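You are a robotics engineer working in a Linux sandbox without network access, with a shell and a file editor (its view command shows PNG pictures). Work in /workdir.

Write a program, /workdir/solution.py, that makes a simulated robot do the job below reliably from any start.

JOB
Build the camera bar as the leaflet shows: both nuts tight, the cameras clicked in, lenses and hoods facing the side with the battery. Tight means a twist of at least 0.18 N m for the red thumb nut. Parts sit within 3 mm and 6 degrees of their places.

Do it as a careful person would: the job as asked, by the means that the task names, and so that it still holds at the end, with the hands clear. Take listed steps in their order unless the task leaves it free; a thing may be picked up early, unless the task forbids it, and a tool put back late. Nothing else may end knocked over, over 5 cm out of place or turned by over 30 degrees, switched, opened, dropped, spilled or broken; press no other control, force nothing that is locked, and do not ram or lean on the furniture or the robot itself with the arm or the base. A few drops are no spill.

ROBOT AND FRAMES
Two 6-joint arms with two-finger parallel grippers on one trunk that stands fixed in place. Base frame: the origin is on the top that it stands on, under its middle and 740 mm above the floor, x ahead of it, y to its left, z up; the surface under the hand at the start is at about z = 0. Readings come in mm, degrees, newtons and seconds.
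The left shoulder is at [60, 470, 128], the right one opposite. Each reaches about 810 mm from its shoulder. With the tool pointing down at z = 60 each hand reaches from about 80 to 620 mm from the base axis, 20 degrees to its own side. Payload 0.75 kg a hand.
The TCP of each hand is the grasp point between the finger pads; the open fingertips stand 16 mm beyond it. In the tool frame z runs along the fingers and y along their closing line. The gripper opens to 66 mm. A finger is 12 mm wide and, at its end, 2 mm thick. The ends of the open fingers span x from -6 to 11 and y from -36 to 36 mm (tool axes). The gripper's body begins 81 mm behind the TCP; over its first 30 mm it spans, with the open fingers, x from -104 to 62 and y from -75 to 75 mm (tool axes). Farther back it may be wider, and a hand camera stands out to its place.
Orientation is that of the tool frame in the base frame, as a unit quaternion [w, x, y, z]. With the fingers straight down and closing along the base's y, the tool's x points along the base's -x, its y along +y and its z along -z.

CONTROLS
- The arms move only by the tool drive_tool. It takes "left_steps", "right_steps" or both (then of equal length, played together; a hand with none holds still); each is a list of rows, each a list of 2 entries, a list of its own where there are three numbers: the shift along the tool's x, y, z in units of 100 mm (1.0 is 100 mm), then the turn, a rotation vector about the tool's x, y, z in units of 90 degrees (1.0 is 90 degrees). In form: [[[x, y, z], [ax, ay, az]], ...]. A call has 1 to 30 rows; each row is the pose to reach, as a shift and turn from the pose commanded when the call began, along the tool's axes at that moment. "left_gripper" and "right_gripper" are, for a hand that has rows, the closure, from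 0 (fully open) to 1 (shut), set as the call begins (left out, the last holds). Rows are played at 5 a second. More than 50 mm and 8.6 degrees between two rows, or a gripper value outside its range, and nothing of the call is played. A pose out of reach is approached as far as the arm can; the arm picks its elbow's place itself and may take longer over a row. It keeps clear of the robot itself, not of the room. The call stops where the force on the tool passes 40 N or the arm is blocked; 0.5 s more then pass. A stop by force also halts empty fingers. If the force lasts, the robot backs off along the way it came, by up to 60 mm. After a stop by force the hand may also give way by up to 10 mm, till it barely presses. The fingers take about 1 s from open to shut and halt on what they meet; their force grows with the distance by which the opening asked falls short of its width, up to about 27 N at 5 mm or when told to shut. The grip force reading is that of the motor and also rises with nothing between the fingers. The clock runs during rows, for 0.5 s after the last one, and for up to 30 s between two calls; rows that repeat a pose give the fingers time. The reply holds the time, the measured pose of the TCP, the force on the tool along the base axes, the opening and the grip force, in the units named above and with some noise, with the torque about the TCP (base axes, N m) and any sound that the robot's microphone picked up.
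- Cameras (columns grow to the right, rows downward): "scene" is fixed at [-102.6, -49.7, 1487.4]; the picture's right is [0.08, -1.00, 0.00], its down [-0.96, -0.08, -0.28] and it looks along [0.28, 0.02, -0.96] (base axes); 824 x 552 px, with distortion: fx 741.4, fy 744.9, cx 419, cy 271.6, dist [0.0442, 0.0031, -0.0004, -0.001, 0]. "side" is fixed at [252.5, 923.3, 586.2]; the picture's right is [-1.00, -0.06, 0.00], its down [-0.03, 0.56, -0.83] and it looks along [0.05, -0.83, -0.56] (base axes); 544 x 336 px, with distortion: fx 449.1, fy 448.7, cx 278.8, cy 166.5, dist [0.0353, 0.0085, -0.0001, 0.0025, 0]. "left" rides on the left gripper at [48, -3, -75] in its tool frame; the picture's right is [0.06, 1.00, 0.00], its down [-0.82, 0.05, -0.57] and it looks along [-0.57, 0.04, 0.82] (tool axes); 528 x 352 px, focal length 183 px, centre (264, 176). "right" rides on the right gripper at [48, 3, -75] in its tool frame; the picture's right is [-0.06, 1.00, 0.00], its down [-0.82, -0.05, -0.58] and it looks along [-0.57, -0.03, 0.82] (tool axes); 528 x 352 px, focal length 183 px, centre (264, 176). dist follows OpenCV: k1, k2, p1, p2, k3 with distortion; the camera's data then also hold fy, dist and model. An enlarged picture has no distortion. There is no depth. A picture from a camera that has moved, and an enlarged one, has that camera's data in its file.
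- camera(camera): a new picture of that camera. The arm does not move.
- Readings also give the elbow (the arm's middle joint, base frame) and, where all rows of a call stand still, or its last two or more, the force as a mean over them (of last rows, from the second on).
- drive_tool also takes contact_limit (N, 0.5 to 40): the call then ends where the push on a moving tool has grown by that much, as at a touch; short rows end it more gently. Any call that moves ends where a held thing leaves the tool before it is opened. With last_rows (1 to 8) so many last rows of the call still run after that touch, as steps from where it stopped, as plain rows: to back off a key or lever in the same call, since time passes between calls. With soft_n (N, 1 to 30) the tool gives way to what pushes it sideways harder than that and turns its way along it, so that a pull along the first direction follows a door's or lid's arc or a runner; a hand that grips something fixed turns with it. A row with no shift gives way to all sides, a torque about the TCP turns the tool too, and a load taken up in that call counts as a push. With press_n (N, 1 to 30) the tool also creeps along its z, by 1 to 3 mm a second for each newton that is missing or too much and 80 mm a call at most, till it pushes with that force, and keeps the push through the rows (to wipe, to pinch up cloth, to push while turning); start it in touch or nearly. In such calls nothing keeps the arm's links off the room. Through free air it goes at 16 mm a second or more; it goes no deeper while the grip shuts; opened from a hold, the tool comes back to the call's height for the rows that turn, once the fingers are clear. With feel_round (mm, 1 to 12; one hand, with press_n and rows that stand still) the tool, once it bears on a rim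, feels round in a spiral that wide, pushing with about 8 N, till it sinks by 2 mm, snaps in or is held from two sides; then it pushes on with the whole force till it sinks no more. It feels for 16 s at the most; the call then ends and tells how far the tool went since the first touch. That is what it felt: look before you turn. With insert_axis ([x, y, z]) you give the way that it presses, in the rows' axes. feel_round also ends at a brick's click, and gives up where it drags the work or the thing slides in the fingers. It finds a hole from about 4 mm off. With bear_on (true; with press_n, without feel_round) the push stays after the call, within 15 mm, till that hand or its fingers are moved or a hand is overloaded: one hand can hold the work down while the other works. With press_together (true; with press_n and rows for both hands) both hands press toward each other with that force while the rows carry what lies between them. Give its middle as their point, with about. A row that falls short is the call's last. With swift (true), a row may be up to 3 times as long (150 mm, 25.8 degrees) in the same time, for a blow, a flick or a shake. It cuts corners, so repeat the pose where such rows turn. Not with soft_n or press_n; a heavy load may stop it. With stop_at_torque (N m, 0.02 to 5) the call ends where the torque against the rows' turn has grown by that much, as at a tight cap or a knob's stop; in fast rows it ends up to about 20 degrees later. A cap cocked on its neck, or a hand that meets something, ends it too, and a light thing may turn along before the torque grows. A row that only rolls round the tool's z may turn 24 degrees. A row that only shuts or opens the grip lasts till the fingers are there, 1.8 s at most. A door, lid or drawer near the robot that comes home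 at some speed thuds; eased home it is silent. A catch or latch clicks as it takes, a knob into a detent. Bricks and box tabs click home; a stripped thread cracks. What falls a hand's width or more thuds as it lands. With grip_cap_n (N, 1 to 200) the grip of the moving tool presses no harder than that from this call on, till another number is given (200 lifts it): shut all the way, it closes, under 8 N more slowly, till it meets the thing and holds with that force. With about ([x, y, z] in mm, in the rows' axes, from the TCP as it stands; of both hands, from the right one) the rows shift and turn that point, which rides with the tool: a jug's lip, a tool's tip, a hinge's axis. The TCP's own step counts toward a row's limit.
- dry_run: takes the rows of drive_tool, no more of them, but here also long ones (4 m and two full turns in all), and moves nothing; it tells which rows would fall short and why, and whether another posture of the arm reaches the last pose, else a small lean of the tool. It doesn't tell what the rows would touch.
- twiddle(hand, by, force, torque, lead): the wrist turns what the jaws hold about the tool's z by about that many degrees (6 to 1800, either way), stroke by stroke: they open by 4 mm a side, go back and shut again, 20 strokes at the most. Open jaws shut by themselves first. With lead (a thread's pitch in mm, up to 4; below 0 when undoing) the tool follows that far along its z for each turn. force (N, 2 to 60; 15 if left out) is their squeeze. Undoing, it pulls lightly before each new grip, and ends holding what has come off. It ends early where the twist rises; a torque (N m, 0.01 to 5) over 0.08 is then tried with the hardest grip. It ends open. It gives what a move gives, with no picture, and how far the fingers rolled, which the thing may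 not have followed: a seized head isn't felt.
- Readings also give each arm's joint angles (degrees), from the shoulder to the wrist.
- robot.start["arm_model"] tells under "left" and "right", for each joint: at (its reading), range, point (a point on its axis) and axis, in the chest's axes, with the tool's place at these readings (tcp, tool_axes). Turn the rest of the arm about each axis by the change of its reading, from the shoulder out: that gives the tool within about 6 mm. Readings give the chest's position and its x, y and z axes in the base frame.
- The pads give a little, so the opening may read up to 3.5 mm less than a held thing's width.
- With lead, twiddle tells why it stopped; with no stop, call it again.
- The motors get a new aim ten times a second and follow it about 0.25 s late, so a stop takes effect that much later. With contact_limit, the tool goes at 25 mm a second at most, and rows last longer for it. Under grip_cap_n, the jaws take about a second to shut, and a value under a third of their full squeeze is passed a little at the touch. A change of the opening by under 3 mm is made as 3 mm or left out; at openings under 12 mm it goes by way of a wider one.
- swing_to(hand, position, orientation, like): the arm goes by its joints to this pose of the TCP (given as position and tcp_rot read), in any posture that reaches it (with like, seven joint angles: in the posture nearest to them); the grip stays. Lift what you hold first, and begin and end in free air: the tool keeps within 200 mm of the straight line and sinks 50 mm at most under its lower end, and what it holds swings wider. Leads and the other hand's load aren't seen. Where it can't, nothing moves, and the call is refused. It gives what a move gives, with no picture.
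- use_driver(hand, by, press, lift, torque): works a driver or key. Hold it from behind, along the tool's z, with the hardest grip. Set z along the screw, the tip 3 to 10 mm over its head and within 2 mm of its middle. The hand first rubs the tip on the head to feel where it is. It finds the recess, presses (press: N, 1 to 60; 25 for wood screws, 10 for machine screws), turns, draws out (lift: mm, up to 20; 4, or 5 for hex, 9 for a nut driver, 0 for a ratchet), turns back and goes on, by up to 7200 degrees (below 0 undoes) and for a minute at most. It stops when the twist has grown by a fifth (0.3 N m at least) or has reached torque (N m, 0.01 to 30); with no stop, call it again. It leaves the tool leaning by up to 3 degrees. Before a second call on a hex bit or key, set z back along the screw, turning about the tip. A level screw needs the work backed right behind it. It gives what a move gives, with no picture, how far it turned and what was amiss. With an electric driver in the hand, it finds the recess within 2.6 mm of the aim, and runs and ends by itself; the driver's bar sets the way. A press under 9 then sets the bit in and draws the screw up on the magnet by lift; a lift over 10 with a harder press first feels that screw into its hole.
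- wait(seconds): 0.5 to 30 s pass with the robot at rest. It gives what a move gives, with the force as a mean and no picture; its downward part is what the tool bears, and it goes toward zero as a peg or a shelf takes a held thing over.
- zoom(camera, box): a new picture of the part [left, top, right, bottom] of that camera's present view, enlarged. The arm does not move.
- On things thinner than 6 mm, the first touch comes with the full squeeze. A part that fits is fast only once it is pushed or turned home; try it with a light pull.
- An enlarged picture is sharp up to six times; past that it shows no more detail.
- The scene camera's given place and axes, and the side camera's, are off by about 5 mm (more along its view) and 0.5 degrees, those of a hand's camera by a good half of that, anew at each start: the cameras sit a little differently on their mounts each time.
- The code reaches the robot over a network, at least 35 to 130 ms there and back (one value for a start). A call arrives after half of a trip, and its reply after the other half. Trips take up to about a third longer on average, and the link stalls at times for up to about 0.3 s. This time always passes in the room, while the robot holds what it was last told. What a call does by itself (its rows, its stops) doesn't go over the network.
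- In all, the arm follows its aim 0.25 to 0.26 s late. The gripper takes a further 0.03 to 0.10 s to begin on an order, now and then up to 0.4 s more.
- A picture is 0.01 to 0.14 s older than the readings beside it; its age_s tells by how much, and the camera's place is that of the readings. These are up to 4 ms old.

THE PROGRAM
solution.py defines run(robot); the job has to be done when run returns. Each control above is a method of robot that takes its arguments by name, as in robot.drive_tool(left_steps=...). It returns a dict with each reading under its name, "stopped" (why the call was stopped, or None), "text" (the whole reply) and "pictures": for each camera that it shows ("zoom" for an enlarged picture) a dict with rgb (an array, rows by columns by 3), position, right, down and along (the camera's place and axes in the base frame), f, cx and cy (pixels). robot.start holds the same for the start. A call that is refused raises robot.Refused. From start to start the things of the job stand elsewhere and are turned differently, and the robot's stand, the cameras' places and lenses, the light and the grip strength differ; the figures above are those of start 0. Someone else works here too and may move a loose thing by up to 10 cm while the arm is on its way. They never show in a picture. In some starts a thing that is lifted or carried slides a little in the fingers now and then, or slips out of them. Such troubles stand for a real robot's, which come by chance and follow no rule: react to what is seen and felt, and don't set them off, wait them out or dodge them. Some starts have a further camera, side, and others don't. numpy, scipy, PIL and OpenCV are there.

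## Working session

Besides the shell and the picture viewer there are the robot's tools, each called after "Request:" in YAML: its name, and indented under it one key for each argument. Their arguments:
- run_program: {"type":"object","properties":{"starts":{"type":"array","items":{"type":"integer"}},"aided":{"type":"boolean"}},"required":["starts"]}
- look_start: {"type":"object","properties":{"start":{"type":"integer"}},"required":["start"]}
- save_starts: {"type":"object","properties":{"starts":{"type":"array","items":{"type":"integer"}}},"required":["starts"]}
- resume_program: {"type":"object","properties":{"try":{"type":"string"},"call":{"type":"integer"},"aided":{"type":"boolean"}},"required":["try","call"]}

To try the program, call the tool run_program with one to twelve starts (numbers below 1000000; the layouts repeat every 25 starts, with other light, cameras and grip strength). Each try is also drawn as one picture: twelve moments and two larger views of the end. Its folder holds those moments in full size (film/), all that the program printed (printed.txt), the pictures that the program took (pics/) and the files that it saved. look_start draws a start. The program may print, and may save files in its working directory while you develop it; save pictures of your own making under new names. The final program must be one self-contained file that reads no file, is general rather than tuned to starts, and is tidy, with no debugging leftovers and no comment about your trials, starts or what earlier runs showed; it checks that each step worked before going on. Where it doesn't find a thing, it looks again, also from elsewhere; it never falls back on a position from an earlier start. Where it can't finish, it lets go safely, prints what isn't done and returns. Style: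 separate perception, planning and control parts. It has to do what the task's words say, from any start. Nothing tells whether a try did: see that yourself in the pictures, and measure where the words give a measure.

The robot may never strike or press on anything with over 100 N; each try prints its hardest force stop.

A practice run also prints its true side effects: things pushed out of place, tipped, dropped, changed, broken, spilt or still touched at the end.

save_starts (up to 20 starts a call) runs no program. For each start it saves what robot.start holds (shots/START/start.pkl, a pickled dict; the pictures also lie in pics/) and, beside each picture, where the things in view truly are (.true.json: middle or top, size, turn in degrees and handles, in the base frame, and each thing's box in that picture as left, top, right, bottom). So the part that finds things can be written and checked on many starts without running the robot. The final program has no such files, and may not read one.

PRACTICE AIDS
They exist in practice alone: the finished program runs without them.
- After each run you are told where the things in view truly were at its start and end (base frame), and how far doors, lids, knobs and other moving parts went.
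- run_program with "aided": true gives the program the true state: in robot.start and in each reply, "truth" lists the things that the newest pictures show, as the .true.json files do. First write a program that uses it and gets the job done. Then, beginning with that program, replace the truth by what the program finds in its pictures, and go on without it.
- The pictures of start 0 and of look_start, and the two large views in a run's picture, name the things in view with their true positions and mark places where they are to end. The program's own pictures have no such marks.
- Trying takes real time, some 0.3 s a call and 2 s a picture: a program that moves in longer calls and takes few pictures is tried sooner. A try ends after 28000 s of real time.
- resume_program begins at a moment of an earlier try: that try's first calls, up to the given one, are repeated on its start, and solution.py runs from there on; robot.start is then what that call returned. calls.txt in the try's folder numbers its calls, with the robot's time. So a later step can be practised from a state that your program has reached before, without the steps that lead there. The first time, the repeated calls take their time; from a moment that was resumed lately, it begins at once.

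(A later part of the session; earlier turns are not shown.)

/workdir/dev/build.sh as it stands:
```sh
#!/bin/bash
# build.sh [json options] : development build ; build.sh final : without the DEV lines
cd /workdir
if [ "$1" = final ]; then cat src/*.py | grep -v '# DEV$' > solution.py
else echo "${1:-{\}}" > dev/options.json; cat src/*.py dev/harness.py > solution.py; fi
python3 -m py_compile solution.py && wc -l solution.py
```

```bash
cd /workdir && grep -v "settle\|lenses\|neighbour\|turned\| review " runs/074_start443/log.txt | cut -c1-200 | head -120
```

```text
 117   found hood 1.12 [346.15 -371.05 17.5] [0 0 1]
 117   found hood 1.02 [216.44 -549.3 13.49] [-0 -0 1]
 117   found hood 0.98 [395.17 -253.1 17.51] [0 0 1]
 117   found battery 1.07 [48.69 218.72 31.99] [0 -0 1]
 117   found recorder 1.02 [304.69 216.18 17.97] [-0 -0 1]
 117   found cradle 1.03 [38.23 -311.51 10.01] [0 0 1]
 117   found cradle 1.03 [552.49 -316.43 10.02] [0 0 1]
 117   found cradle 0.94 [454.54 -352.89 13.99] [0 0 1]
 117   found camera 0.93 [349.9 -140.61 13.99] [-0 1 0]
 117   found camera 0.89 [109.65 -162.07 13.97] [0 1 -0]
 117   found camera 0.89 [239.8 -154.03 13.98] [0 1 -0]
 117    label [0.14 0.17 0.16] [0.04 0.09 0.04]
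 119   build 0.78 346.30 [-0.32 -0.46 0.12 -0.23 -0.04 0.12]
 119   refine rail 2 0.76 114.00 [0.6 -0.13 -0.02 0.03 -0.04 -0.36]
 119   refine foot 1 0.82 231.87 [0.04 0.07 0.01 0.27 -0.01 0.16]
 119   seat 0.36 44.91 [1.37 1.15 -0.19 -1.51 0.68 -0.1]
 121   inspect nut 0.35 43.09 [3.92 -2.6 -1.52 8.89 2.93 1.47]
 121   reconsidered True 0.35 -4.33 0.71 9.17 [0 1 -0]
 121   reconsidered False 0.71 9.17 0.73 10.69 [0.01 1 -0.01]
 121   ends 0.71 0.54 2.07 5.54
 121    colour [0.92 -0.22 0.55]
 121    own edges 0.41 3.98
 121 found beside [258 -61.46 139.72] 126.00 [0.26 -0.97 -0]
 123   travel left [-8 -5 35 0 30 0] 2
 137 == checkpoint nut sim 855 s, real 621 s, cpu 23 s
 137   plan nut [258 -61.46 139.72] right cost 6.8 relay tilt 45/45 end [290 -280 4] w 25.5
 137   travel right [37 1 105 48 69 -92] 2
 141   inspect nut 0.70 50.02 [-0.34 0.4 -0.42 0.01 -0.06 0.97]
 141   plan nut [257.77 -61.01 138.58] right cost 8.6 relay tilt 59/29 end [290 -280 4] w 25.5
 141   travel right [29 4 113 65 72 68] 2
 145   inspect nut 0.70 50.79 [0.96 -0.03 0.16 0.27 0.04 -0.88]
 145   plan nut [258.63 -61.08 139.12] right cost 7.2 relay tilt 60/29 end [290 -280 4] w 25.5
 148   inspect nut 0.74 48.71 [0.03 0.13 0.34 0.25 0.06 -0.27]
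 150   grip 23.10 25.50 [0.82 -0.33 -0.81 0.04 -0.26 -0.11]
 153   held 0.74 40.68 [-0.69 0.51 0.22 0.27 1.25 -0.47]
 153   travel right [18 -2 134 40 54 -113] 3
 158   held 0.76 40.88 [0.07 0.02 -0.04 -0.14 -0.31 -0.16]
 160   set down [2.56 0.49 1.34 0.07 -0.35 -0.28] [-1.4 -3.6 11.7]
 162   drawn back 0 [1.11 -0.41 1.6 -0.01 0.09 -0.23]
 164   inspect nut 0.75 49.46 [1.5 0.31 0.82 -0.36 -0.09 3.74]
 164   plan nut [294.15 -279.13 12.32] right cost 0.0 last tilt 0/0 end [254 -50 126] w 25.5
 164   travel right [39 -6 120 -0 65 -69] 2
 168   inspect nut 0.64 52.93 [-0.3 0.29 0.27 0.1 0.04 0.92]
 168   reconsidered True 0.64 10.22 0.67 11.30 [-0 0 1]
 168   reconsidered False 0.64 10.22 0.67 11.26 [0.06 -0.05 1]
 168   ends 0.65 0.43 -0.73 -3.83
 168   plan nut [293.85 -278.85 11.77] right cost 0.1 last tilt 0/0 end [254 -50 126] w 25.5
 171   inspect nut 0.71 52.09 [0.1 0.05 0.48 0.02 0.03 1.22]
 174   grip 23.50 25.50 [-1.88 -0.73 -1.14 -0.42 0.85 -0.19]
 177   held 0.76 46.20 [-1.31 0.5 0.44 0.32 0.56 0.01]
 177   travel right [65 22 71 -0 88 -131] 3
 179 == checkpoint over nut sim 947 s, real 715 s, cpu 56 s
 181   held 0.74 47.44 [-0.25 0.09 -0.11 -0.21 -1.35 -0.16]
 181   build 0.81 261.52 [-0.14 -0.18 -0.3 -0.04 -0.1 -0.08]
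 181   refine rail 2 0.80 99.46 [-0 -0.01 0.04 0 -0.01 -0]
 181   refine foot 1 0.81 161.97 [-0.07 0 -0.03 -0.04 -0.06 -0.01]
 181   stud 0.00 0.00 [0 0 0 0 0 0]
 181   line up 16.97 1.55
 184   held 0.78 44.65 [0.5 0.03 -0.42 -0.01 1.1 0.05]
 184   build 0.78 299.02 [0.3 0 0.23 -0.07 -0.07 0.03]
 184   refine rail 2 0.81 71.43 [0.05 0.08 0.02 0.03 -0.06 0.07]
 184   refine foot 1 0.77 221.19 [-0.01 -0.07 -0.01 -0.06 0.03 -0.05]
 184   stud 0.60 8.86 [-0.77 -1.14 0 0 -0 0]
 184   line up 1.55 0.93
 187   landed [0 0] [0.44 0.19 0.45] [3.6 8.2 3.6]
 188   landed [0 0] [1.24 1.8 -0.88] [2.9 3.8 16.5]
 196   landed [-0.97 -0.48] [-1.28 -0.2 -0.46] [5.1 9.4 3.2]
 197   landed [-0.97 -0.48] [-1.05 -0.61 -7.54] [1.3 1.6 6.1]
 200   drawn back 0 [0.34 1.56 2 0.07 -0.12 -0.29]
 202   build 0.82 300.67 [-0.2 0.21 0.19 0.34 0.06 0.2]
 202   refine rail 2 0.83 125.57 [-0.04 0.06 0.01 0 0.04 0.07]
 202   refine foot 1 0.81 176.54 [0.01 -0.18 -0.04 -0.17 -0.1 -0.16]
 202   seat 0.75 47.78 [-1.7 -0.14 7.05 0.59 -0.28 2.41]
 202   stroke right 33 [64.96 20.81 76.78 0.04 82.21 -160]
 202   travel right [65 20 72 0 88 -160] 2
 206   build 0.81 327.47 [-0.04 0.13 0.12 -0.03 -0.01 -0.03]
 206   refine rail 3 0.79 158.68 [0.02 -0.06 0.01 -0.19 -0.07 -0.01]
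 206   refine foot 1 0.82 170.65 [-0.08 0.14 -0.04 -0.1 -0.1 0.09]
 257     ! drive_tool stopped in row 8 (right hand): the torque grew by the amount asked; the commanded pose is now the measured one []
 276   twists [0 0.19 0.25 0.23 0.24 0.21 0.05 0.09 0.18 0.28 0.32 0.31 0.33 0.39]
 278 == checkpoint cradle sim 1181 s, real 938 s, cpu 59 s
```

```bash
cd /workdir && dev/build.sh final && grep -nE "DEV|[^a-z_.]log\(|keep_picture|checkpoint|open\(|dump|note_" solution.py; awk 'length>120' solution.py; python3 -m pyflakes solution.py 2>/dev/null | head; cp solution.py dev/final_075.py; cp -r src dev/src_075; (setsid nohup sh -c 'while true; do free -m | awk "/Mem/{print \$3, \$7}"; sleep 3; done' > /tmp/mem.txt 2>&1 & echo $! > /tmp/mem.pid); sleep 4; cat /tmp/mem.txt
```

```text
3235 solution.py
1443:    def reopen(self, step):
2456:                world.reopen(step)
bash: line 165: setsid: command not found
```

Request:
run_program:
  starts: [450,451,452,457,458,460,461,462,464,465,467,470]

```text
start 450: the program ran to its end; ended at 1954 s after 1094 calls; force stops 0; side effects: none; picture: runs/075_start450/film.png
truly, at the start (base frame, mm): camera bar foot middle [366.0, -39.0, 20.0], turned 3.0 degrees; upright middle [390.0, 415.0, 67.0], turned -90.0 degrees; upright middle [390.0, 350.0, 67.0], turned -90.0 degrees; camera rail middle [462.0, 315.0, 15.0], turned -90.0 degrees; camera cradle middle [155.0, -170.0, 10.0], turned -108.0 degrees; sun hood middle [443.0, -368.0, 18.0], turned 163.0 degrees; camera cradle middle [178.0, 39.0, 10.0], turned 30.0 degrees; sun hood middle [365.0, -295.0, 18.0], turned -90.0 degrees; camera cradle middle [261.0, -346.0, 14.0], turned -54.0 degrees; sun hood middle [397.0, -213.0, 18.0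], turned 68.0 degrees; bar battery middle [294.0, 369.0, 36.0], turned -87.0 degrees; green recorder middle [54.0, 295.0, 14.0], turned -101.0 degrees; red thumb nut middle [352.0, 271.0, 12.0], turned 79.0 degrees; red thumb nut middle [240.0, 237.0, 12.0], turned -105.0 degrees; bar camera middle [580.0, -296.0, 14.0], turned -4.0 degrees; bar camera middle [187.0, -322.0, 14.0], turned 164.0 degrees
truly, at the end (base frame, mm): camera bar foot middle [366.0, -39.0, 20.0], turned 3.0 degrees; upright middle [308.0, -6.0, 77.0], turned 92.0 degrees; upright middle [420.0, -1.0, 77.0], turned 2.0 degrees; camera rail middle [365.0, -3.0, 124.0], turned -177.0 degrees; camera cradle middle [255.0, -10.0, 136.0], turned -177.0 degrees; sun hood middle [255.0, -17.0, 189.0], turned 2.0 degrees; camera cradle middle [365.0, -3.0, 136.0], turned 2.0 degrees; sun hood middle [365.0, -11.0, 189.0], turned 3.0 degrees; camera cradle middle [475.0, 4.0, 136.0], turned -178.0 degrees; sun hood middle [475.0, -3.0, 189.0], turned 2.0 degrees; bar battery middle [307.0, -73.0, 46.0], turned 93.0 degrees; green recorder middle [427.0, -65.0, 28.0], turned 2.0 degrees; red thumb nut middle [308.0, -6.0, 133.0], turned 40.0 degrees; red thumb nut middle [420.0, -1.0, 133.0], turned 169.0 degrees; bar camera middle [475.0, 4.0, 168.0], turned 2.0 degrees; bar camera middle [255.0, -10.0, 168.0], turned 3.0 degrees

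start 451: the program ran to its end; ended at 1836 s after 983 calls; force stops 0; side effects: none; picture: runs/075_start451/film.png
truly, at the start (base frame, mm): camera bar foot middle [280.0, 21.0, 20.0], turned -88.0 degrees; upright middle [340.0, 415.0, 67.0], turned -90.0 degrees; upright middle [340.0, 350.0, 67.0], turned -90.0 degrees; camera rail middle [412.0, 315.0, 15.0], turned -90.0 degrees; camera cradle middle [396.0, -383.0, 14.0], turned -69.0 degrees; sun hood middle [408.0, 0.0, 14.0], turned -140.0 degrees; camera cradle middle [54.0, -187.0, 10.0], turned 61.0 degrees; sun hood middle [265.0, -296.0, 18.0], turned 121.0 degrees; camera cradle middle [491.0, -317.0, 10.0], turned 124.0 degrees; sun hood middle [225.0, -384.0, 18.0], turned 116.0 degrees; bar battery middle [362.0, 540.0, 32.0], turned -123.0 degrees; green recorder middle [238.0, 335.0, 18.0], turned 66.0 degrees; red thumb nut middle [337.0, 296.0, 12.0], turned 94.0 degrees; red thumb nut middle [155.0, 262.0, 8.0], turned 159.0 degrees; bar camera middle [329.0, -392.0, 18.0], turned -103.0 degrees; bar camera middle [595.0, -303.0, 14.0], turned 100.0 degrees
truly, at the end (base frame, mm): camera bar foot middle [280.0, 21.0, 20.0], turned -88.0 degrees; upright middle [318.0, -34.0, 77.0], turned -180.0 degrees; upright middle [314.0, 78.0, 77.0], turned -180.0 degrees; camera rail middle [316.0, 23.0, 124.0], turned 93.0 degrees; camera cradle middle [321.0, -88.0, 136.0], turned -87.0 degrees; sun hood middle [313.0, -88.0, 189.0], turned -88.0 degrees; camera cradle middle [311.0, 133.0, 136.0], turned 92.0 degrees; sun hood middle [304.0, 133.0, 189.0], turned -88.0 degrees; camera cradle middle [316.0, 23.0, 136.0], turned -87.0 degrees; sun hood middle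 [309.0, 23.0, 189.0], turned -88.0 degrees; bar battery middle [247.0, 81.0, 46.0], turned 2.0 degrees; green recorder middle [254.0, -40.0, 28.0], turned -88.0 degrees; red thumb nut middle [314.0, 78.0, 133.0], turned -17.0 degrees; red thumb nut middle [318.0, -34.0, 133.0], turned -151.0 degrees; bar camera middle [316.0, 23.0, 168.0], turned -88.0 degrees; bar camera middle [321.0, -88.0, 168.0], turned -88.0 degrees
Trying again: the hood is not where it was.

start 452: the program ran to its end; ended at 2231 s after 1194 calls; force stops 0; side effects: none; picture: runs/075_start452/film.png
truly, at the start (base frame, mm): camera bar foot middle [356.0, -27.0, 20.0], turned -86.0 degrees; upright middle [390.0, 365.0, 67.0], turned -90.0 degrees; upright middle [390.0, 300.0, 67.0], turned -90.0 degrees; camera rail middle [462.0, 265.0, 15.0], turned -90.0 degrees; camera cradle middle [220.0, -47.0, 10.0], turned 176.0 degrees; sun hood middle [259.0, -357.0, 18.0], turned -102.0 degrees; camera cradle middle [268.0, -583.0, 10.0], turned 21.0 degrees; sun hood middle [339.0, -347.0, 18.0], turned 88.0 degrees; camera cradle middle [425.0, -250.0, 14.0], turned 96.0 degrees; sun hood middle [432.0, -441.0, 18.0], turned -69.0 degrees; bar battery middle [273.0, 296.0, 36.0], turned 129.0 degrees; green recorder middle [311.0, 176.0, 18.0], turned -50.0 degrees; red thumb nut middle [390.0, 225.0, 12.0], turned -90.0 degrees; red thumb nut middle [169.0, 304.0, 8.0], turned 71.0 degrees; bar camera middle [109.0, -27.0, 14.0], turned -149.0 degrees; bar camera middle [404.0, -543.0, 14.0], turned 111.0 degrees
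truly, at the end (base frame, mm): camera bar foot middle [356.0, -27.0, 20.0], turned -86.0 degrees; upright middle [388.0, 31.0, 77.0], turned 92.0 degrees; upright middle [396.0, -80.0, 77.0], turned 92.0 degrees; camera rail middle [393.0, -24.0, 124.0], turned -86.0 degrees; camera cradle middle [385.0, 85.0, 136.0], turned 94.0 degrees; sun hood middle [392.0, -135.0, 189.0], turned -86.0 degrees; camera cradle middle [400.0, -134.0, 136.0], turned 95.0 degrees; sun hood middle [378.0, 84.0, 189.0], turned -86.0 degrees; camera cradle middle [393.0, -24.0, 136.0], turned 94.0 degrees; sun hood middle [385.0, -26.0, 189.0], turned -86.0 degrees; bar battery middle [321.0, 32.0, 46.0], turned 4.0 degrees; green recorder middle [332.0, -89.0, 28.0], turned 94.0 degrees; red thumb nut middle [388.0, 31.0, 133.0], turned 44.0 degrees; red thumb nut middle [396.0, -80.0, 133.0], turned 72.0 degrees; bar camera middle [385.0, 85.0, 168.0], turned -86.0 degrees; bar camera middle [393.0, -24.0, 168.0], turned -86.0 degrees
Trying again: the fingers did not shut on the nut.
Trying again: the right hand was stopped (stopped in row 10 (right hand): the held thing left the tool; the commanded pose is now the measured one).

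start 457: the program ran to its end; ended at 1870 s after 1060 calls; force stops 0; side effects: none; picture: runs/075_start457/film.png
truly, at the start (base frame, mm): camera bar foot middle [335.0, 10.0, 20.0], turned -90.0 degrees; upright middle [370.0, 431.0, 67.0], turned -87.0 degrees; upright middle [373.0, 366.0, 67.0], turned -87.0 degrees; camera rail middle [447.0, 335.0, 15.0], turned -87.0 degrees; camera cradle middle [56.0, -250.0, 10.0], turned 99.0 degrees; sun hood middle [260.0, -255.0, 18.0], turned -115.0 degrees; camera cradle middle [550.0, -298.0, 10.0], turned 11.0 degrees; sun hood middle [365.0, -295.0, 18.0], turned -90.0 degrees; camera cradle middle [294.0, -357.0, 14.0], turned 5.0 degrees; sun hood middle [669.0, -272.0, 14.0], turned 136.0 degrees; bar battery middle [135.0, 43.0, 32.0], turned 1.0 degrees; green recorder middle [279.0, 255.0, 18.0], turned -87.0 degrees; red thumb nut middle [344.0, 316.0, 12.0], turned -132.0 degrees; red thumb nut middle [441.0, 113.0, 8.0], turned 5.0 degrees; bar camera middle [452.0, 17.0, 14.0], turned 139.0 degrees; bar camera middle [390.0, -526.0, 14.0], turned 88.0 degrees
truly, at the end (base frame, mm): camera bar foot middle [335.0, 10.0, 20.0], turned -90.0 degrees; upright middle [371.0, -46.0, 77.0], turned -2.0 degrees; upright middle [371.0, 66.0, 77.0], turned 178.0 degrees; camera rail middle [372.0, 10.0, 124.0], turned -90.0 degrees; camera cradle middle [371.0, 120.0, 136.0], turned -90.0 degrees; sun hood middle [364.0, 9.0, 189.0], turned -90.0 degrees; camera cradle middle [371.0, 9.0, 136.0], turned 90.0 degrees; sun hood middle [363.0, 120.0, 189.0], turned -90.0 degrees; camera cradle middle [372.0, -101.0, 136.0], turned -90.0 degrees; sun hood middle [365.0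, -101.0, 189.0], turned -90.0 degrees; bar battery middle [304.0, 70.0, 46.0], turned 0.0 degrees; green recorder middle [306.0, -50.0, 28.0], turned 90.0 degrees; red thumb nut middle [371.0, 66.0, 133.0], turned 95.0 degrees; red thumb nut middle [371.0, -46.0, 133.0], turned 44.0 degrees; bar camera middle [372.0, -101.0, 168.0], turned -90.0 degrees; bar camera middle [371.0, 9.0, 168.0], turned -90.0 degrees

start 458: the program ran to its end; ended at 2085 s after 1119 calls; force stops 0; side effects: none; picture: runs/075_start458/film.png
truly, at the start (base frame, mm): camera bar foot middle [309.0, -8.0, 20.0], turned 177.0 degrees; upright middle [340.0, 415.0, 67.0], turned -90.0 degrees; upright middle [340.0, 350.0, 67.0], turned -90.0 degrees; camera rail middle [412.0, 315.0, 15.0], turned -90.0 degrees; camera cradle middle [220.0, -203.0, 14.0], turned -90.0 degrees; sun hood middle [308.0, -192.0, 18.0], turned 163.0 degrees; camera cradle middle [219.0, -395.0, 14.0], turned -59.0 degrees; sun hood middle [303.0, -332.0, 18.0], turned -157.0 degrees; camera cradle middle [119.0, -143.0, 10.0], turned 63.0 degrees; sun hood middle [385.0, -317.0, 18.0], turned 105.0 degrees; bar battery middle [318.0, 536.0, 32.0], turned -40.0 degrees; green recorder middle [304.0, 251.0, 18.0], turned 43.0 degrees; red thumb nut middle [266.0, 342.0, 12.0], turned 36.0 degrees; red thumb nut middle [131.0, 57.0, 8.0], turned -166.0 degrees; bar camera middle [214.0, -296.0, 18.0], turned 40.0 degrees; bar camera middle [423.0, -516.0, 14.0], turned -32.0 degrees
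truly, at the end (base frame, mm): camera bar foot middle [309.0, -8.0, 20.0], turned 177.0 degrees; upright middle [251.0, -41.0, 77.0], turned 85.0 degrees; upright middle [363.0, -47.0, 77.0], turned -94.0 degrees; camera rail middle [307.0, -44.0, 124.0], turned 177.0 degrees; camera cradle middle [417.0, -50.0, 136.0], turned -3.0 degrees; sun hood middle [417.0, -43.0, 189.0], turned 177.0 degrees; camera cradle middle [197.0, -39.0, 136.0], turned -3.0 degrees; sun hood middle [307.0, -37.0, 189.0], turned 177.0 degrees; camera cradle middle [307.0, -45.0, 136.0], turned 177.0 degrees; sun hood middle [197.0, -31.0, 189.0], turned 177.0 degrees; bar battery middle [371.0, 19.0, 46.0], turned -93.0 degrees; green recorder middle [251.0, 23.0, 28.0], turned -3.0 degrees; red thumb nut middle [251.0, -41.0, 133.0], turned 176.0 degrees; red thumb nut middle [363.0, -47.0, 133.0], turned -166.0 degrees; bar camera middle [197.0, -39.0, 168.0], turned 177.0 degrees; bar camera middle [417.0, -50.0, 168.0], turned 177.0 degrees
Trying again: the right hand was stopped (stopped in row 8 (right hand): the held thing left the tool; the commanded pose is now the measured one).

start 460: the program ran to its end; ended at 1942 s after 1081 calls; force stops 0; side effects: none; picture: runs/075_start460/film.png
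truly, at the start (base frame, mm): camera bar foot middle [313.0, -44.0, 20.0], turned -89.0 degrees; upright middle [390.0, 365.0, 67.0], turned -90.0 degrees; upright middle [390.0, 300.0, 67.0], turned -90.0 degrees; camera rail middle [462.0, 265.0, 15.0], turned -90.0 degrees; camera cradle middle [448.0, -158.0, 10.0], turned 16.0 degrees; sun hood middle [147.0, -34.0, 14.0], turned -58.0 degrees; camera cradle middle [534.0, -422.0, 10.0], turned 28.0 degrees; sun hood middle [365.0, -345.0, 18.0], turned -90.0 degrees; camera cradle middle [50.0, -163.0, 10.0], turned -118.0 degrees; sun hood middle [273.0, -306.0, 18.0], turned -51.0 degrees; bar battery middle [596.0, 244.0, 32.0], turned 171.0 degrees; green recorder middle [308.0, 205.0, 18.0], turned 157.0 degrees; red thumb nut middle [319.0, 312.0, 12.0], turned 21.0 degrees; red thumb nut middle [457.0, 4.0, 8.0], turned 40.0 degrees; bar camera middle [388.0, -241.0, 18.0], turned -102.0 degrees; bar camera middle [455.0, -383.0, 18.0], turned 114.0 degrees
truly, at the end (base frame, mm): camera bar foot middle [313.0, -44.0, 20.0], turned -89.0 degrees; upright middle [348.0, 12.0, 77.0], turned 179.0 degrees; upright middle [350.0, -100.0, 77.0], turned 90.0 degrees; camera rail middle [349.0, -44.0, 124.0], turned -88.0 degrees; camera cradle middle [349.0, -44.0, 136.0], turned 91.0 degrees; sun hood middle [338.0, 66.0, 189.0], turned -89.0 degrees; camera cradle middle [353.0, -154.0, 136.0], turned -88.0 degrees; sun hood middle [345.0, -155.0, 189.0], turned -87.0 degrees; camera cradle middle [346.0, 66.0, 136.0], turned 92.0 degrees; sun hood middle [343.0, -45.0, 189.0], turned -89.0 degrees; bar battery middle [281.0, 16.0, 46.0], turned 1.0 degrees; green recorder middle [286.0, -105.0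, 28.0], turned 91.0 degrees; red thumb nut middle [348.0, 12.0, 133.0], turned -30.0 degrees; red thumb nut middle [350.0, -100.0, 133.0], turned 144.0 degrees; bar camera middle [353.0, -154.0, 168.0], turned -88.0 degrees; bar camera middle [346.0, 66.0, 168.0], turned -89.0 degrees
Trying again: the camera is not where it was.
Trying again: the right hand was stopped (a pose is out of reach).
Trying again: the recorder does not sit right.

start 461: the program ran to its end; ended at 1980 s after 1113 calls; force stops 0; side effects: none; picture: runs/075_start461/film.png
truly, at the start (base frame, mm): camera bar foot middle [333.0, -44.0, 20.0], turned -94.0 degrees; upright middle [390.0, 365.0, 67.0], turned -90.0 degrees; upright middle [390.0, 300.0, 67.0], turned -90.0 degrees; camera rail middle [462.0, 265.0, 15.0], turned -90.0 degrees; camera cradle middle [284.0, -573.0, 10.0], turned 63.0 degrees; sun hood middle [439.0, -234.0, 18.0], turned 173.0 degrees; camera cradle middle [188.0, -360.0, 10.0], turned 119.0 degrees; sun hood middle [365.0, -345.0, 18.0], turned -90.0 degrees; camera cradle middle [450.0, -547.0, 10.0], turned 28.0 degrees; sun hood middle [437.0, -417.0, 18.0], turned -85.0 degrees; bar battery middle [555.0, 356.0, 32.0], turned -103.0 degrees; green recorder middle [454.0, -119.0, 14.0], turned -92.0 degrees; red thumb nut middle [320.0, 284.0, 12.0], turned 6.0 degrees; red thumb nut middle [313.0, 358.0, 12.0], turned 135.0 degrees; bar camera middle [259.0, -270.0, 18.0], turned -173.0 degrees; bar camera middle [439.0, -324.0, 18.0], turned 177.0 degrees
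truly, at the end (base frame, mm): camera bar foot middle [333.0, -44.0, 20.0], turned -94.0 degrees; upright middle [366.0, -103.0, 77.0], turned 174.0 degrees; upright middle [373.0, 9.0, 77.0], turned 174.0 degrees; camera rail middle [370.0, -46.0, 124.0], turned 86.0 degrees; camera cradle middle [370.0, -46.0, 136.0], turned 86.0 degrees; sun hood middle [371.0, 64.0, 189.0], turned -94.0 degrees; camera cradle middle [362.0, -155.0, 136.0], turned -94.0 degrees; sun hood middle [362.0, -46.0, 189.0], turned -94.0 degrees; camera cradle middle [378.0, 64.0, 136.0], turned -94.0 degrees; sun hood middle [354.0, -155.0, 189.0], turned -94.0 degrees; bar battery middle [307.0, 17.0, 46.0], turned -4.0 degrees; green recorder middle [301.0, -102.0, 28.0], turned -94.0 degrees; red thumb nut middle [366.0, -103.0, 133.0], turned 30.0 degrees; red thumb nut middle [373.0, 9.0, 133.0], turned 79.0 degrees; bar camera middle [378.0, 64.0, 168.0], turned -94.0 degrees; bar camera middle [362.0, -155.0, 168.0], turned -94.0 degrees

start 462: the program ran to its end; ended at 2196 s after 1218 calls; force stops 0; side effects: none; picture: runs/075_start462/film.png
truly, at the start (base frame, mm): camera bar foot middle [335.0, 10.0, 20.0], turned -90.0 degrees; upright middle [363.0, 429.0, 67.0], turned -90.0 degrees; upright middle [363.0, 364.0, 67.0], turned -90.0 degrees; camera rail middle [436.0, 330.0, 15.0], turned -90.0 degrees; camera cradle middle [190.0, -305.0, 10.0], turned -66.0 degrees; sun hood middle [191.0, 10.0, 14.0], turned -71.0 degrees; camera cradle middle [278.0, -377.0, 14.0], turned -54.0 degrees; sun hood middle [365.0, -295.0, 18.0], turned -90.0 degrees; camera cradle middle [165.0, -170.0, 10.0], turned 14.0 degrees; sun hood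 middle [385.0, -486.0, 14.0], turned -95.0 degrees; bar battery middle [284.0, 414.0, 36.0], turned 168.0 degrees; green recorder middle [78.0, 122.0, 14.0], turned 5.0 degrees; red thumb nut middle [338.0, 273.0, 12.0], turned 171.0 degrees; red thumb nut middle [592.0, 314.0, 8.0], turned 133.0 degrees; bar camera middle [370.0, -195.0, 18.0], turned -44.0 degrees; bar camera middle [462.0, -24.0, 14.0], turned 78.0 degrees
truly, at the end (base frame, mm): camera bar foot middle [335.0, 10.0, 20.0], turned -90.0 degrees; upright middle [371.0, -46.0, 77.0], turned 178.0 degrees; upright middle [371.0, 66.0, 77.0], turned 88.0 degrees; camera rail middle [371.0, 11.0, 124.0], turned 91.0 degrees; camera cradle middle [372.0, -99.0, 136.0], turned 91.0 degrees; sun hood middle [362.0, 122.0, 189.0], turned -90.0 degrees; camera cradle middle [371.0, 11.0, 136.0], turned -90.0 degrees; sun hood middle [364.0, 11.0, 189.0], turned -90.0 degrees; camera cradle middle [370.0, 121.0, 136.0], turned -90.0 degrees; sun hood middle [364.0, -99.0, 189.0], turned -90.0 degrees; bar battery middle [304.0, 71.0, 46.0], turned 0.0 degrees; green recorder middle [307.0, -51.0, 28.0], turned -90.0 degrees; red thumb nut middle [371.0, 66.0, 133.0], turned 60.0 degrees; red thumb nut middle [371.0, -46.0, 133.0], turned 132.0 degrees; bar camera middle [372.0, -99.0, 168.0], turned -90.0 degrees; bar camera middle [370.0, 121.0, 168.0], turned -90.0 degrees
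Trying again: the right hand was stopped (stopped in row 10 (right hand): the held thing left the tool; the commanded pose is now the measured one).
Trying again: the left hand was stopped (stopped in row 10 (left hand): the held thing left the tool; the commanded pose is now the measured one).
Trying again: the left arm was stopped on its way (stopped in row 13 (left hand): the held thing left the tool; the commanded pose is now the measured one).

start 464: the program ran to its end; ended at 1991 s after 1070 calls; force stops 0; side effects: none; picture: runs/075_start464/film.png
truly, at the start (base frame, mm): camera bar foot middle [308.0, -45.0, 20.0], turned -89.0 degrees; upright middle [332.0, 364.0, 67.0], turned -91.0 degrees; upright middle [331.0, 299.0, 67.0], turned -91.0 degrees; camera rail middle [403.0, 263.0, 15.0], turned -91.0 degrees; camera cradle middle [283.0, -266.0, 14.0], turned -93.0 degrees; sun hood middle [32.0, 131.0, 14.0], turned -62.0 degrees; camera cradle middle [97.0, -197.0, 10.0], turned 94.0 degrees; sun hood middle [315.0, -345.0, 18.0], turned -90.0 degrees; camera cradle middle [250.0, -444.0, 14.0], turned -23.0 degrees; sun hood middle [350.0, -557.0, 14.0], turned -129.0 degrees; bar battery middle [247.0, 291.0, 36.0], turned -115.0 degrees; green recorder middle [230.0, 195.0, 18.0], turned -91.0 degrees; red thumb nut middle [330.0, 224.0, 12.0], turned -91.0 degrees; red thumb nut middle [432.0, 60.0, 8.0], turned -65.0 degrees; bar camera middle [215.0, -275.0, 18.0], turned -79.0 degrees; bar camera middle [529.0, -334.0, 14.0], turned -59.0 degrees
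truly, at the end (base frame, mm): camera bar foot middle [308.0, -45.0, 20.0], turned -89.0 degrees; upright middle [343.0, 11.0, 77.0], turned 89.0 degrees; upright middle [345.0, -100.0, 77.0], turned 89.0 degrees; camera rail middle [344.0, -45.0, 124.0], turned 92.0 degrees; camera cradle middle [347.0, -155.0, 136.0], turned 91.0 degrees; sun hood middle [333.0, 65.0, 189.0], turned -89.0 degrees; camera cradle middle [344.0, -45.0, 136.0], turned 92.0 degrees; sun hood middle [336.0, -45.0, 189.0], turned -89.0 degrees; camera cradle middle [341.0, 65.0, 136.0], turned -89.0 degrees; sun hood middle [339.0, -155.0, 189.0], turned -89.0 degrees; bar battery middle [276.0, 15.0, 46.0], turned 1.0 degrees; green recorder middle [280.0, -105.0, 28.0], turned -89.0 degrees; red thumb nut middle [343.0, 11.0, 133.0], turned -43.0 degrees; red thumb nut middle [345.0, -100.0, 133.0], turned -35.0 degrees; bar camera middle [341.0, 65.0, 168.0], turned -89.0 degrees; bar camera middle [347.0, -155.0, 168.0], turned -89.0 degrees
Trying again: the cradle is not where it was.

start 465: the program ran to its end; ended at 1837 s after 975 calls; force stops 0; side effects: none; picture: runs/075_start465/film.png
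truly, at the start (base frame, mm): camera bar foot middle [342.0, -72.0, 20.0], turned 25.0 degrees; upright middle [378.0, 366.0, 67.0], turned -87.0 degrees; upright middle [382.0, 301.0, 67.0], turned -87.0 degrees; camera rail middle [455.0, 271.0, 15.0], turned -87.0 degrees; camera cradle middle [365.0, -545.0, 10.0], turned 74.0 degrees; sun hood middle [546.0, -449.0, 14.0], turned -170.0 degrees; camera cradle middle [295.0, -433.0, 14.0], turned -88.0 degrees; sun hood middle [343.0, -335.0, 18.0], turned 126.0 degrees; camera cradle middle [496.0, -527.0, 10.0], turned -90.0 degrees; sun hood middle [447.0, -373.0, 18.0], turned 92.0 degrees; bar battery middle [273.0, 364.0, 36.0], turned 70.0 degrees; green recorder middle [297.0, 266.0, 18.0], turned 170.0 degrees; red thumb nut middle [386.0, 227.0, 12.0], turned -87.0 degrees; red thumb nut middle [472.0, 74.0, 8.0], turned 147.0 degrees; bar camera middle [439.0, -254.0, 18.0], turned 171.0 degrees; bar camera middle [317.0, -248.0, 18.0], turned 80.0 degrees
truly, at the end (base frame, mm): camera bar foot middle [342.0, -72.0, 20.0], turned 25.0 degrees; upright middle [378.0, -16.0, 77.0], turned 114.0 degrees; upright middle [276.0, -63.0, 77.0], turned -156.0 degrees; camera rail middle [328.0, -39.0, 124.0], turned 25.0 degrees; camera cradle middle [228.0, -86.0, 136.0], turned 25.0 degrees; sun hood middle [430.0, 0.0, 189.0], turned 25.0 degrees; camera cradle middle [427.0, 7.0, 136.0], turned 25.0 degrees; sun hood middle [330.0, -46.0, 189.0], turned 25.0 degrees; camera cradle middle [328.0, -39.0, 136.0], turned -154.0 degrees; sun hood middle [230.0, -93.0, 189.0], turned 25.0 degrees; bar battery middle [300.0, -126.0, 46.0], turned 115.0 degrees; green recorder middle [408.0, -73.0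, 28.0], turned 25.0 degrees; red thumb nut middle [276.0, -63.0, 133.0], turned -148.0 degrees; red thumb nut middle [378.0, -16.0, 133.0], turned 138.0 degrees; bar camera middle [328.0, -39.0, 168.0], turned 25.0 degrees; bar camera middle [427.0, 7.0, 168.0], turned 25.0 degrees

start 467: the program ran to its end; ended at 1770 s after 980 calls; force stops 0; side effects: none; picture: runs/075_start467/film.png
truly, at the start (base frame, mm): camera bar foot middle [354.0, 11.0, 20.0], turned -93.0 degrees; upright middle [374.0, 440.0, 67.0], turned -86.0 degrees; upright middle [378.0, 375.0, 67.0], turned -86.0 degrees; camera rail middle [453.0, 345.0, 15.0], turned -86.0 degrees; camera cradle middle [476.0, 4.0, 10.0], turned 64.0 degrees; sun hood middle [435.0, -394.0, 18.0], turned -98.0 degrees; camera cradle middle [304.0, -396.0, 14.0], turned -37.0 degrees; sun hood middle [365.0, -295.0, 18.0], turned -90.0 degrees; camera cradle middle [328.0, -487.0, 10.0], turned -11.0 degrees; sun hood middle [201.0, -21.0, 14.0], turned 13.0 degrees; bar battery middle [310.0, 399.0, 36.0], turned -160.0 degrees; green recorder middle [262.0, 270.0, 18.0], turned 108.0 degrees; red thumb nut middle [382.0, 332.0, 12.0], turned 102.0 degrees; red thumb nut middle [246.0, 132.0, 8.0], turned -172.0 degrees; bar camera middle [413.0, -206.0, 18.0], turned -163.0 degrees; bar camera middle [508.0, -498.0, 14.0], turned -92.0 degrees
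truly, at the end (base frame, mm): camera bar foot middle [354.0, 11.0, 20.0], turned -93.0 degrees; upright middle [393.0, 65.0, 77.0], turned -4.0 degrees; upright middle [387.0, -47.0, 77.0], turned 85.0 degrees; camera rail middle [390.0, 10.0, 124.0], turned -92.0 degrees; camera cradle middle [390.0, 10.0, 136.0], turned 88.0 degrees; sun hood middle [379.0, -100.0, 189.0], turned -93.0 degrees; camera cradle middle [386.0, -100.0, 136.0], turned 88.0 degrees; sun hood middle [382.0, 10.0, 189.0], turned -92.0 degrees; camera cradle middle [394.0, 120.0, 136.0], turned -92.0 degrees; sun hood middle [387.0, 120.0, 189.0], turned -93.0 degrees; bar battery middle [326.0, 72.0, 46.0], turned -3.0 degrees; green recorder middle [323.0, -47.0, 28.0], turned 87.0 degrees; red thumb nut middle [387.0, -47.0, 133.0], turned -138.0 degrees; red thumb nut middle [393.0, 65.0, 133.0], turned 40.0 degrees; bar camera middle [390.0, 10.0, 168.0], turned -92.0 degrees; bar camera middle [386.0, -100.0, 168.0], turned -92.0 degrees

start 470: the program ran to its end; ended at 2151 s after 1141 calls; force stops 0; side effects: none; picture: runs/075_start470/film.png
truly, at the start (base frame, mm): camera bar foot middle [289.0, 8.0, 20.0], turned -90.0 degrees; upright middle [340.0, 415.0, 67.0], turned -90.0 degrees; upright middle [340.0, 350.0, 67.0], turned -90.0 degrees; camera rail middle [412.0, 315.0, 15.0], turned -90.0 degrees; camera cradle middle [334.0, -191.0, 14.0], turned 62.0 degrees; sun hood middle [570.0, -329.0, 14.0], turned 31.0 degrees; camera cradle middle [292.0, -509.0, 10.0], turned -70.0 degrees; sun hood middle [285.0, -310.0, 18.0], turned 73.0 degrees; camera cradle middle [133.0, -68.0, 10.0], turned -26.0 degrees; sun hood middle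 [395.0, -304.0, 18.0], turned 86.0 degrees; bar battery middle [271.0, 530.0, 32.0], turned 50.0 degrees; green recorder middle [9.0, 196.0, 14.0], turned -98.0 degrees; red thumb nut middle [294.0, 359.0, 12.0], turned -117.0 degrees; red thumb nut middle [432.0, -32.0, 8.0], turned 119.0 degrees; bar camera middle [413.0, 79.0, 14.0], turned -148.0 degrees; bar camera middle [225.0, -388.0, 18.0], turned 115.0 degrees
truly, at the end (base frame, mm): camera bar foot middle [289.0, 8.0, 20.0], turned -90.0 degrees; upright middle [325.0, -48.0, 77.0], turned -90.0 degrees; upright middle [325.0, 63.0, 77.0], turned -90.0 degrees; camera rail middle [325.0, 8.0, 124.0], turned 91.0 degrees; camera cradle middle [325.0, 8.0, 136.0], turned 90.0 degrees; sun hood middle [319.0, -101.0, 189.0], turned -90.0 degrees; camera cradle middle [326.0, -102.0, 136.0], turned -90.0 degrees; sun hood middle [316.0, 118.0, 189.0], turned -90.0 degrees; camera cradle middle [324.0, 118.0, 136.0], turned -90.0 degrees; sun hood middle [318.0, 8.0, 189.0], turned -90.0 degrees; bar battery middle [259.0, 68.0, 46.0], turned 0.0 degrees; green recorder middle [260.0, -51.0, 28.0], turned -90.0 degrees; red thumb nut middle [325.0, 63.0, 133.0], turned 138.0 degrees; red thumb nut middle [325.0, -48.0, 133.0], turned -107.0 degrees; bar camera middle [325.0, 8.0, 168.0], turned -90.0 degrees; bar camera middle [326.0, -102.0, 168.0], turned -90.0 degrees
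```

```bash
cd /workdir && cmp solution.py dev/final_075.py && echo same && wc -l solution.py && ls runs | tail -15 && ls runs/075_start462 && grep -nE "open\(|truth|DEV|debug|imwrite|\.save\(|pickle" solution.py
```

```text
same
3235 solution.py
072_start434
073_start443
074_start443
075_start450
075_start451
075_start452
075_start457
075_start458
075_start460
075_start461
075_start462
075_start464
075_start465
075_start467
075_start470
calls.txt
film
film.png
pics
printed.txt
solution.py
1443:    def reopen(self, step):
2456:                world.reopen(step)
```

View /workdir/runs/075_start462/film.png

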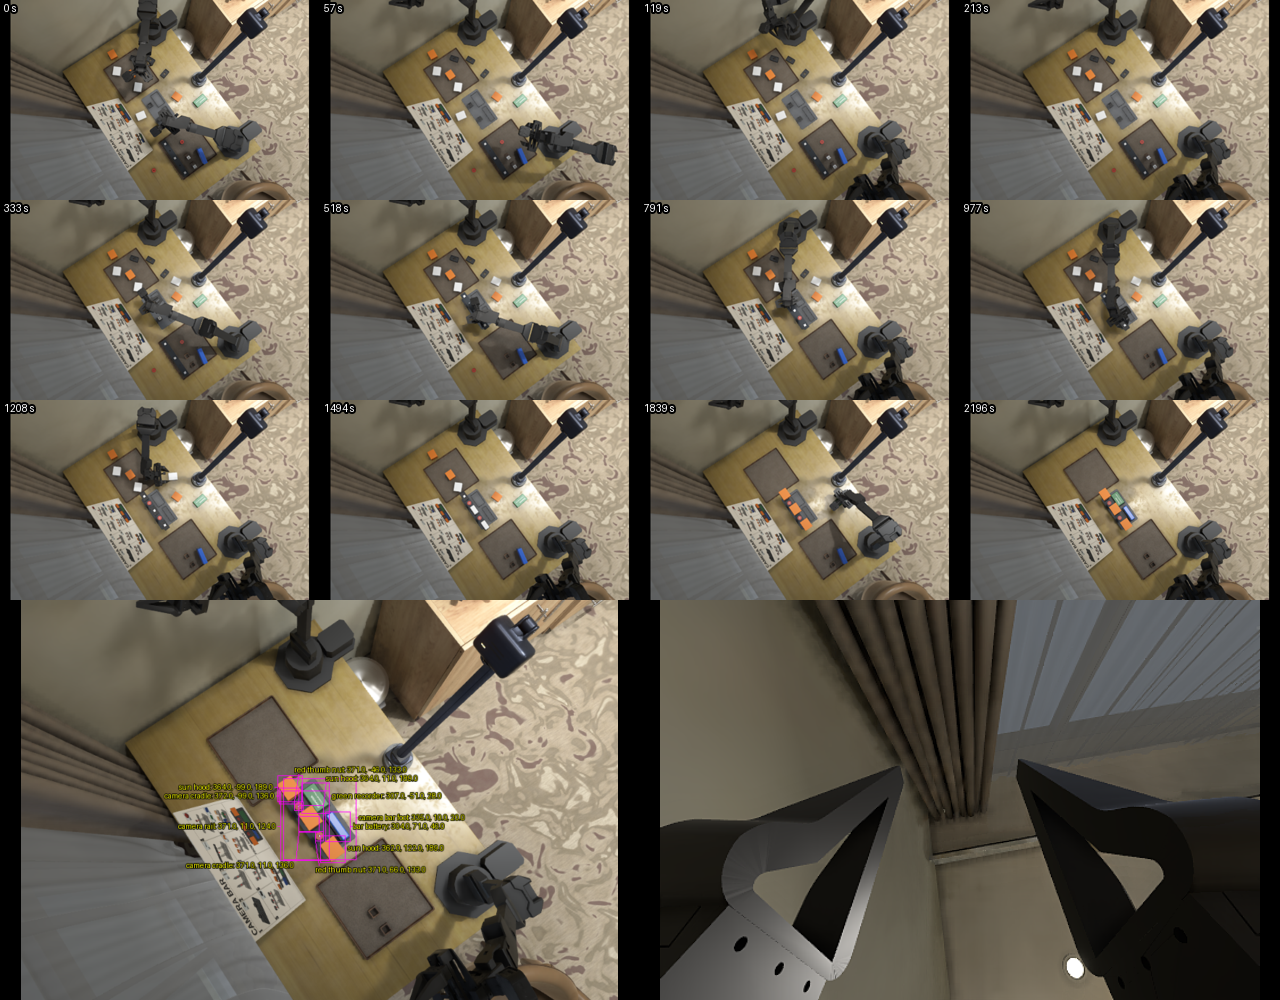

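```bash
cd /workdir && for d in runs/075_start*; do echo "== $d  same_program=$(cmp -s $d/solution.py solution.py && echo yes || echo NO)"; cat $d/printed.txt | cut -c1-200 | tail -12; done; python3 -c "import ast;ast.parse(open('solution.py').read());print('parses')"; head -5 runs/075_start462/calls.txt | cut -c1-250; grep -n twiddle runs/075_start462/calls.txt | cut -c1-300
```

```text
== runs/075_start450  same_program=yes
== runs/075_start451  same_program=yes
Trying again: the hood is not where it was.
== runs/075_start452  same_program=yes
Trying again: the fingers did not shut on the nut.
Trying again: the right hand was stopped (stopped in row 10 (right hand): the held thing left the tool; the commanded pose is now the measured one).
== runs/075_start457  same_program=yes
== runs/075_start458  same_program=yes
Trying again: the right hand was stopped (stopped in row 8 (right hand): the held thing left the tool; the commanded pose is now the measured one).
== runs/075_start460  same_program=yes
Trying again: the camera is not where it was.
Trying again: the right hand was stopped (a pose is out of reach).
Trying again: the recorder does not sit right.
== runs/075_start461  same_program=yes
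== runs/075_start462  same_program=yes
Trying again: the right hand was stopped (stopped in row 10 (right hand): the held thing left the tool; the commanded pose is now the measured one).
Trying again: the left hand was stopped (stopped in row 10 (left hand): the held thing left the tool; the commanded pose is now the measured one).
Trying again: the left arm was stopped on its way (stopped in row 13 (left hand): the held thing left the tool; the commanded pose is now the measured one).
== runs/075_start464  same_program=yes
Trying again: the cradle is not where it was.
== runs/075_start465  same_program=yes
== runs/075_start467  same_program=yes
== runs/075_start470  same_program=yes
parses
1 0.8 s swing_to
2 6.0 s drive_tool
3 6.7 s swing_to
4 11.7 s drive_tool
5 11.7 s zoom
```

```bash
cd /workdir && grep -nE "twiddle|TIGHT|click" solution.py | cut -c1-160; sed -n 1,40p solution.py
```

```text
583:    or clicked home. entry is its pose in the place's frame when it is let go, and snug how far it is drawn to the
2005:    """Calls the robot, keeps its latest readings and counts the clicks that it hears."""
2008:        self.robot, self.reading, self.clicks = robot, robot.start, 0
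2017:        self.clicks += any(sound in reply["text"].partition("heard:")[2] for sound in ("snap", "click"))
2198:        """Pushes straight down with one force after the other, till something clicks, and eases off again.
2202:        clicks, start, aim = self.link.clicks, self.pose, self.aim
2208:            if self.link.clicks > clicks:
2918:    PITCH, TIGHT, TIGHT_ENOUGH = 1.0, 0.34, 0.27
2925:        thing, clicks, self.hold = arm.thing, arm.link.clicks, (step, arm, arm.grasp)
2930:        if step.kind is CAMERA and arm.link.clicks == clicks:
2932:        clicked = step.kind is CAMERA and arm.link.clicks > clicks
2935:        if clicked:
2943:        if not clicked and not self.scout.find_at_place(arm, step, thing):
2947:        if not clicked and not self.accept(step, thing):
3010:            self.click_in(step)
3078:    def click_in(self, step):
3090:                clicks, tool = arm.link.clicks, camera.pose @ holds[good[0]]
3095:                if arm.link.clicks > clicks:
3097:        raise Mishap("the camera does not click in")
3155:        while len(twists) < 17 and np.mean(twists[-2:]) < self.TIGHT:
3158:        return np.mean(twists[-2:]) > self.TIGHT or np.convolve(twists, np.ones(3) / 3).max() > self.TIGHT_ENOUGH
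"""Builds the camera bar with two arms.

Lengths are in mm, angles in degrees unless a name says otherwise, poses are 4 x 4 matrices.
The file has five parts: geometry, perception, planning, control and the job itself.
"""
import contextlib
import copy
import itertools

import cv2
import numpy as np
from scipy.sparse.csgraph import dijkstra
from scipy.spatial import ConvexHull
from scipy.spatial.transform import Rotation

HANDS = ("left", "right")
X, Y, Z = np.eye(3)


class Failure(Exception):
    """A step that cannot be done."""


class Mishap(Exception):
    """Something that did not go as planned, and that a fresh look and another try may mend."""


# ======================================================================================
# GEOMETRY: poses
# ======================================================================================

def unit(v):
    v = np.asarray(v, float)
    return v / np.maximum(np.linalg.norm(v, axis=-1, keepdims=True), 1e-12)


def shift(x=0.0, y=0.0, z=0.0):
    pose = np.eye(4)
    pose[:3, 3] = x, y, z
    return pose
```

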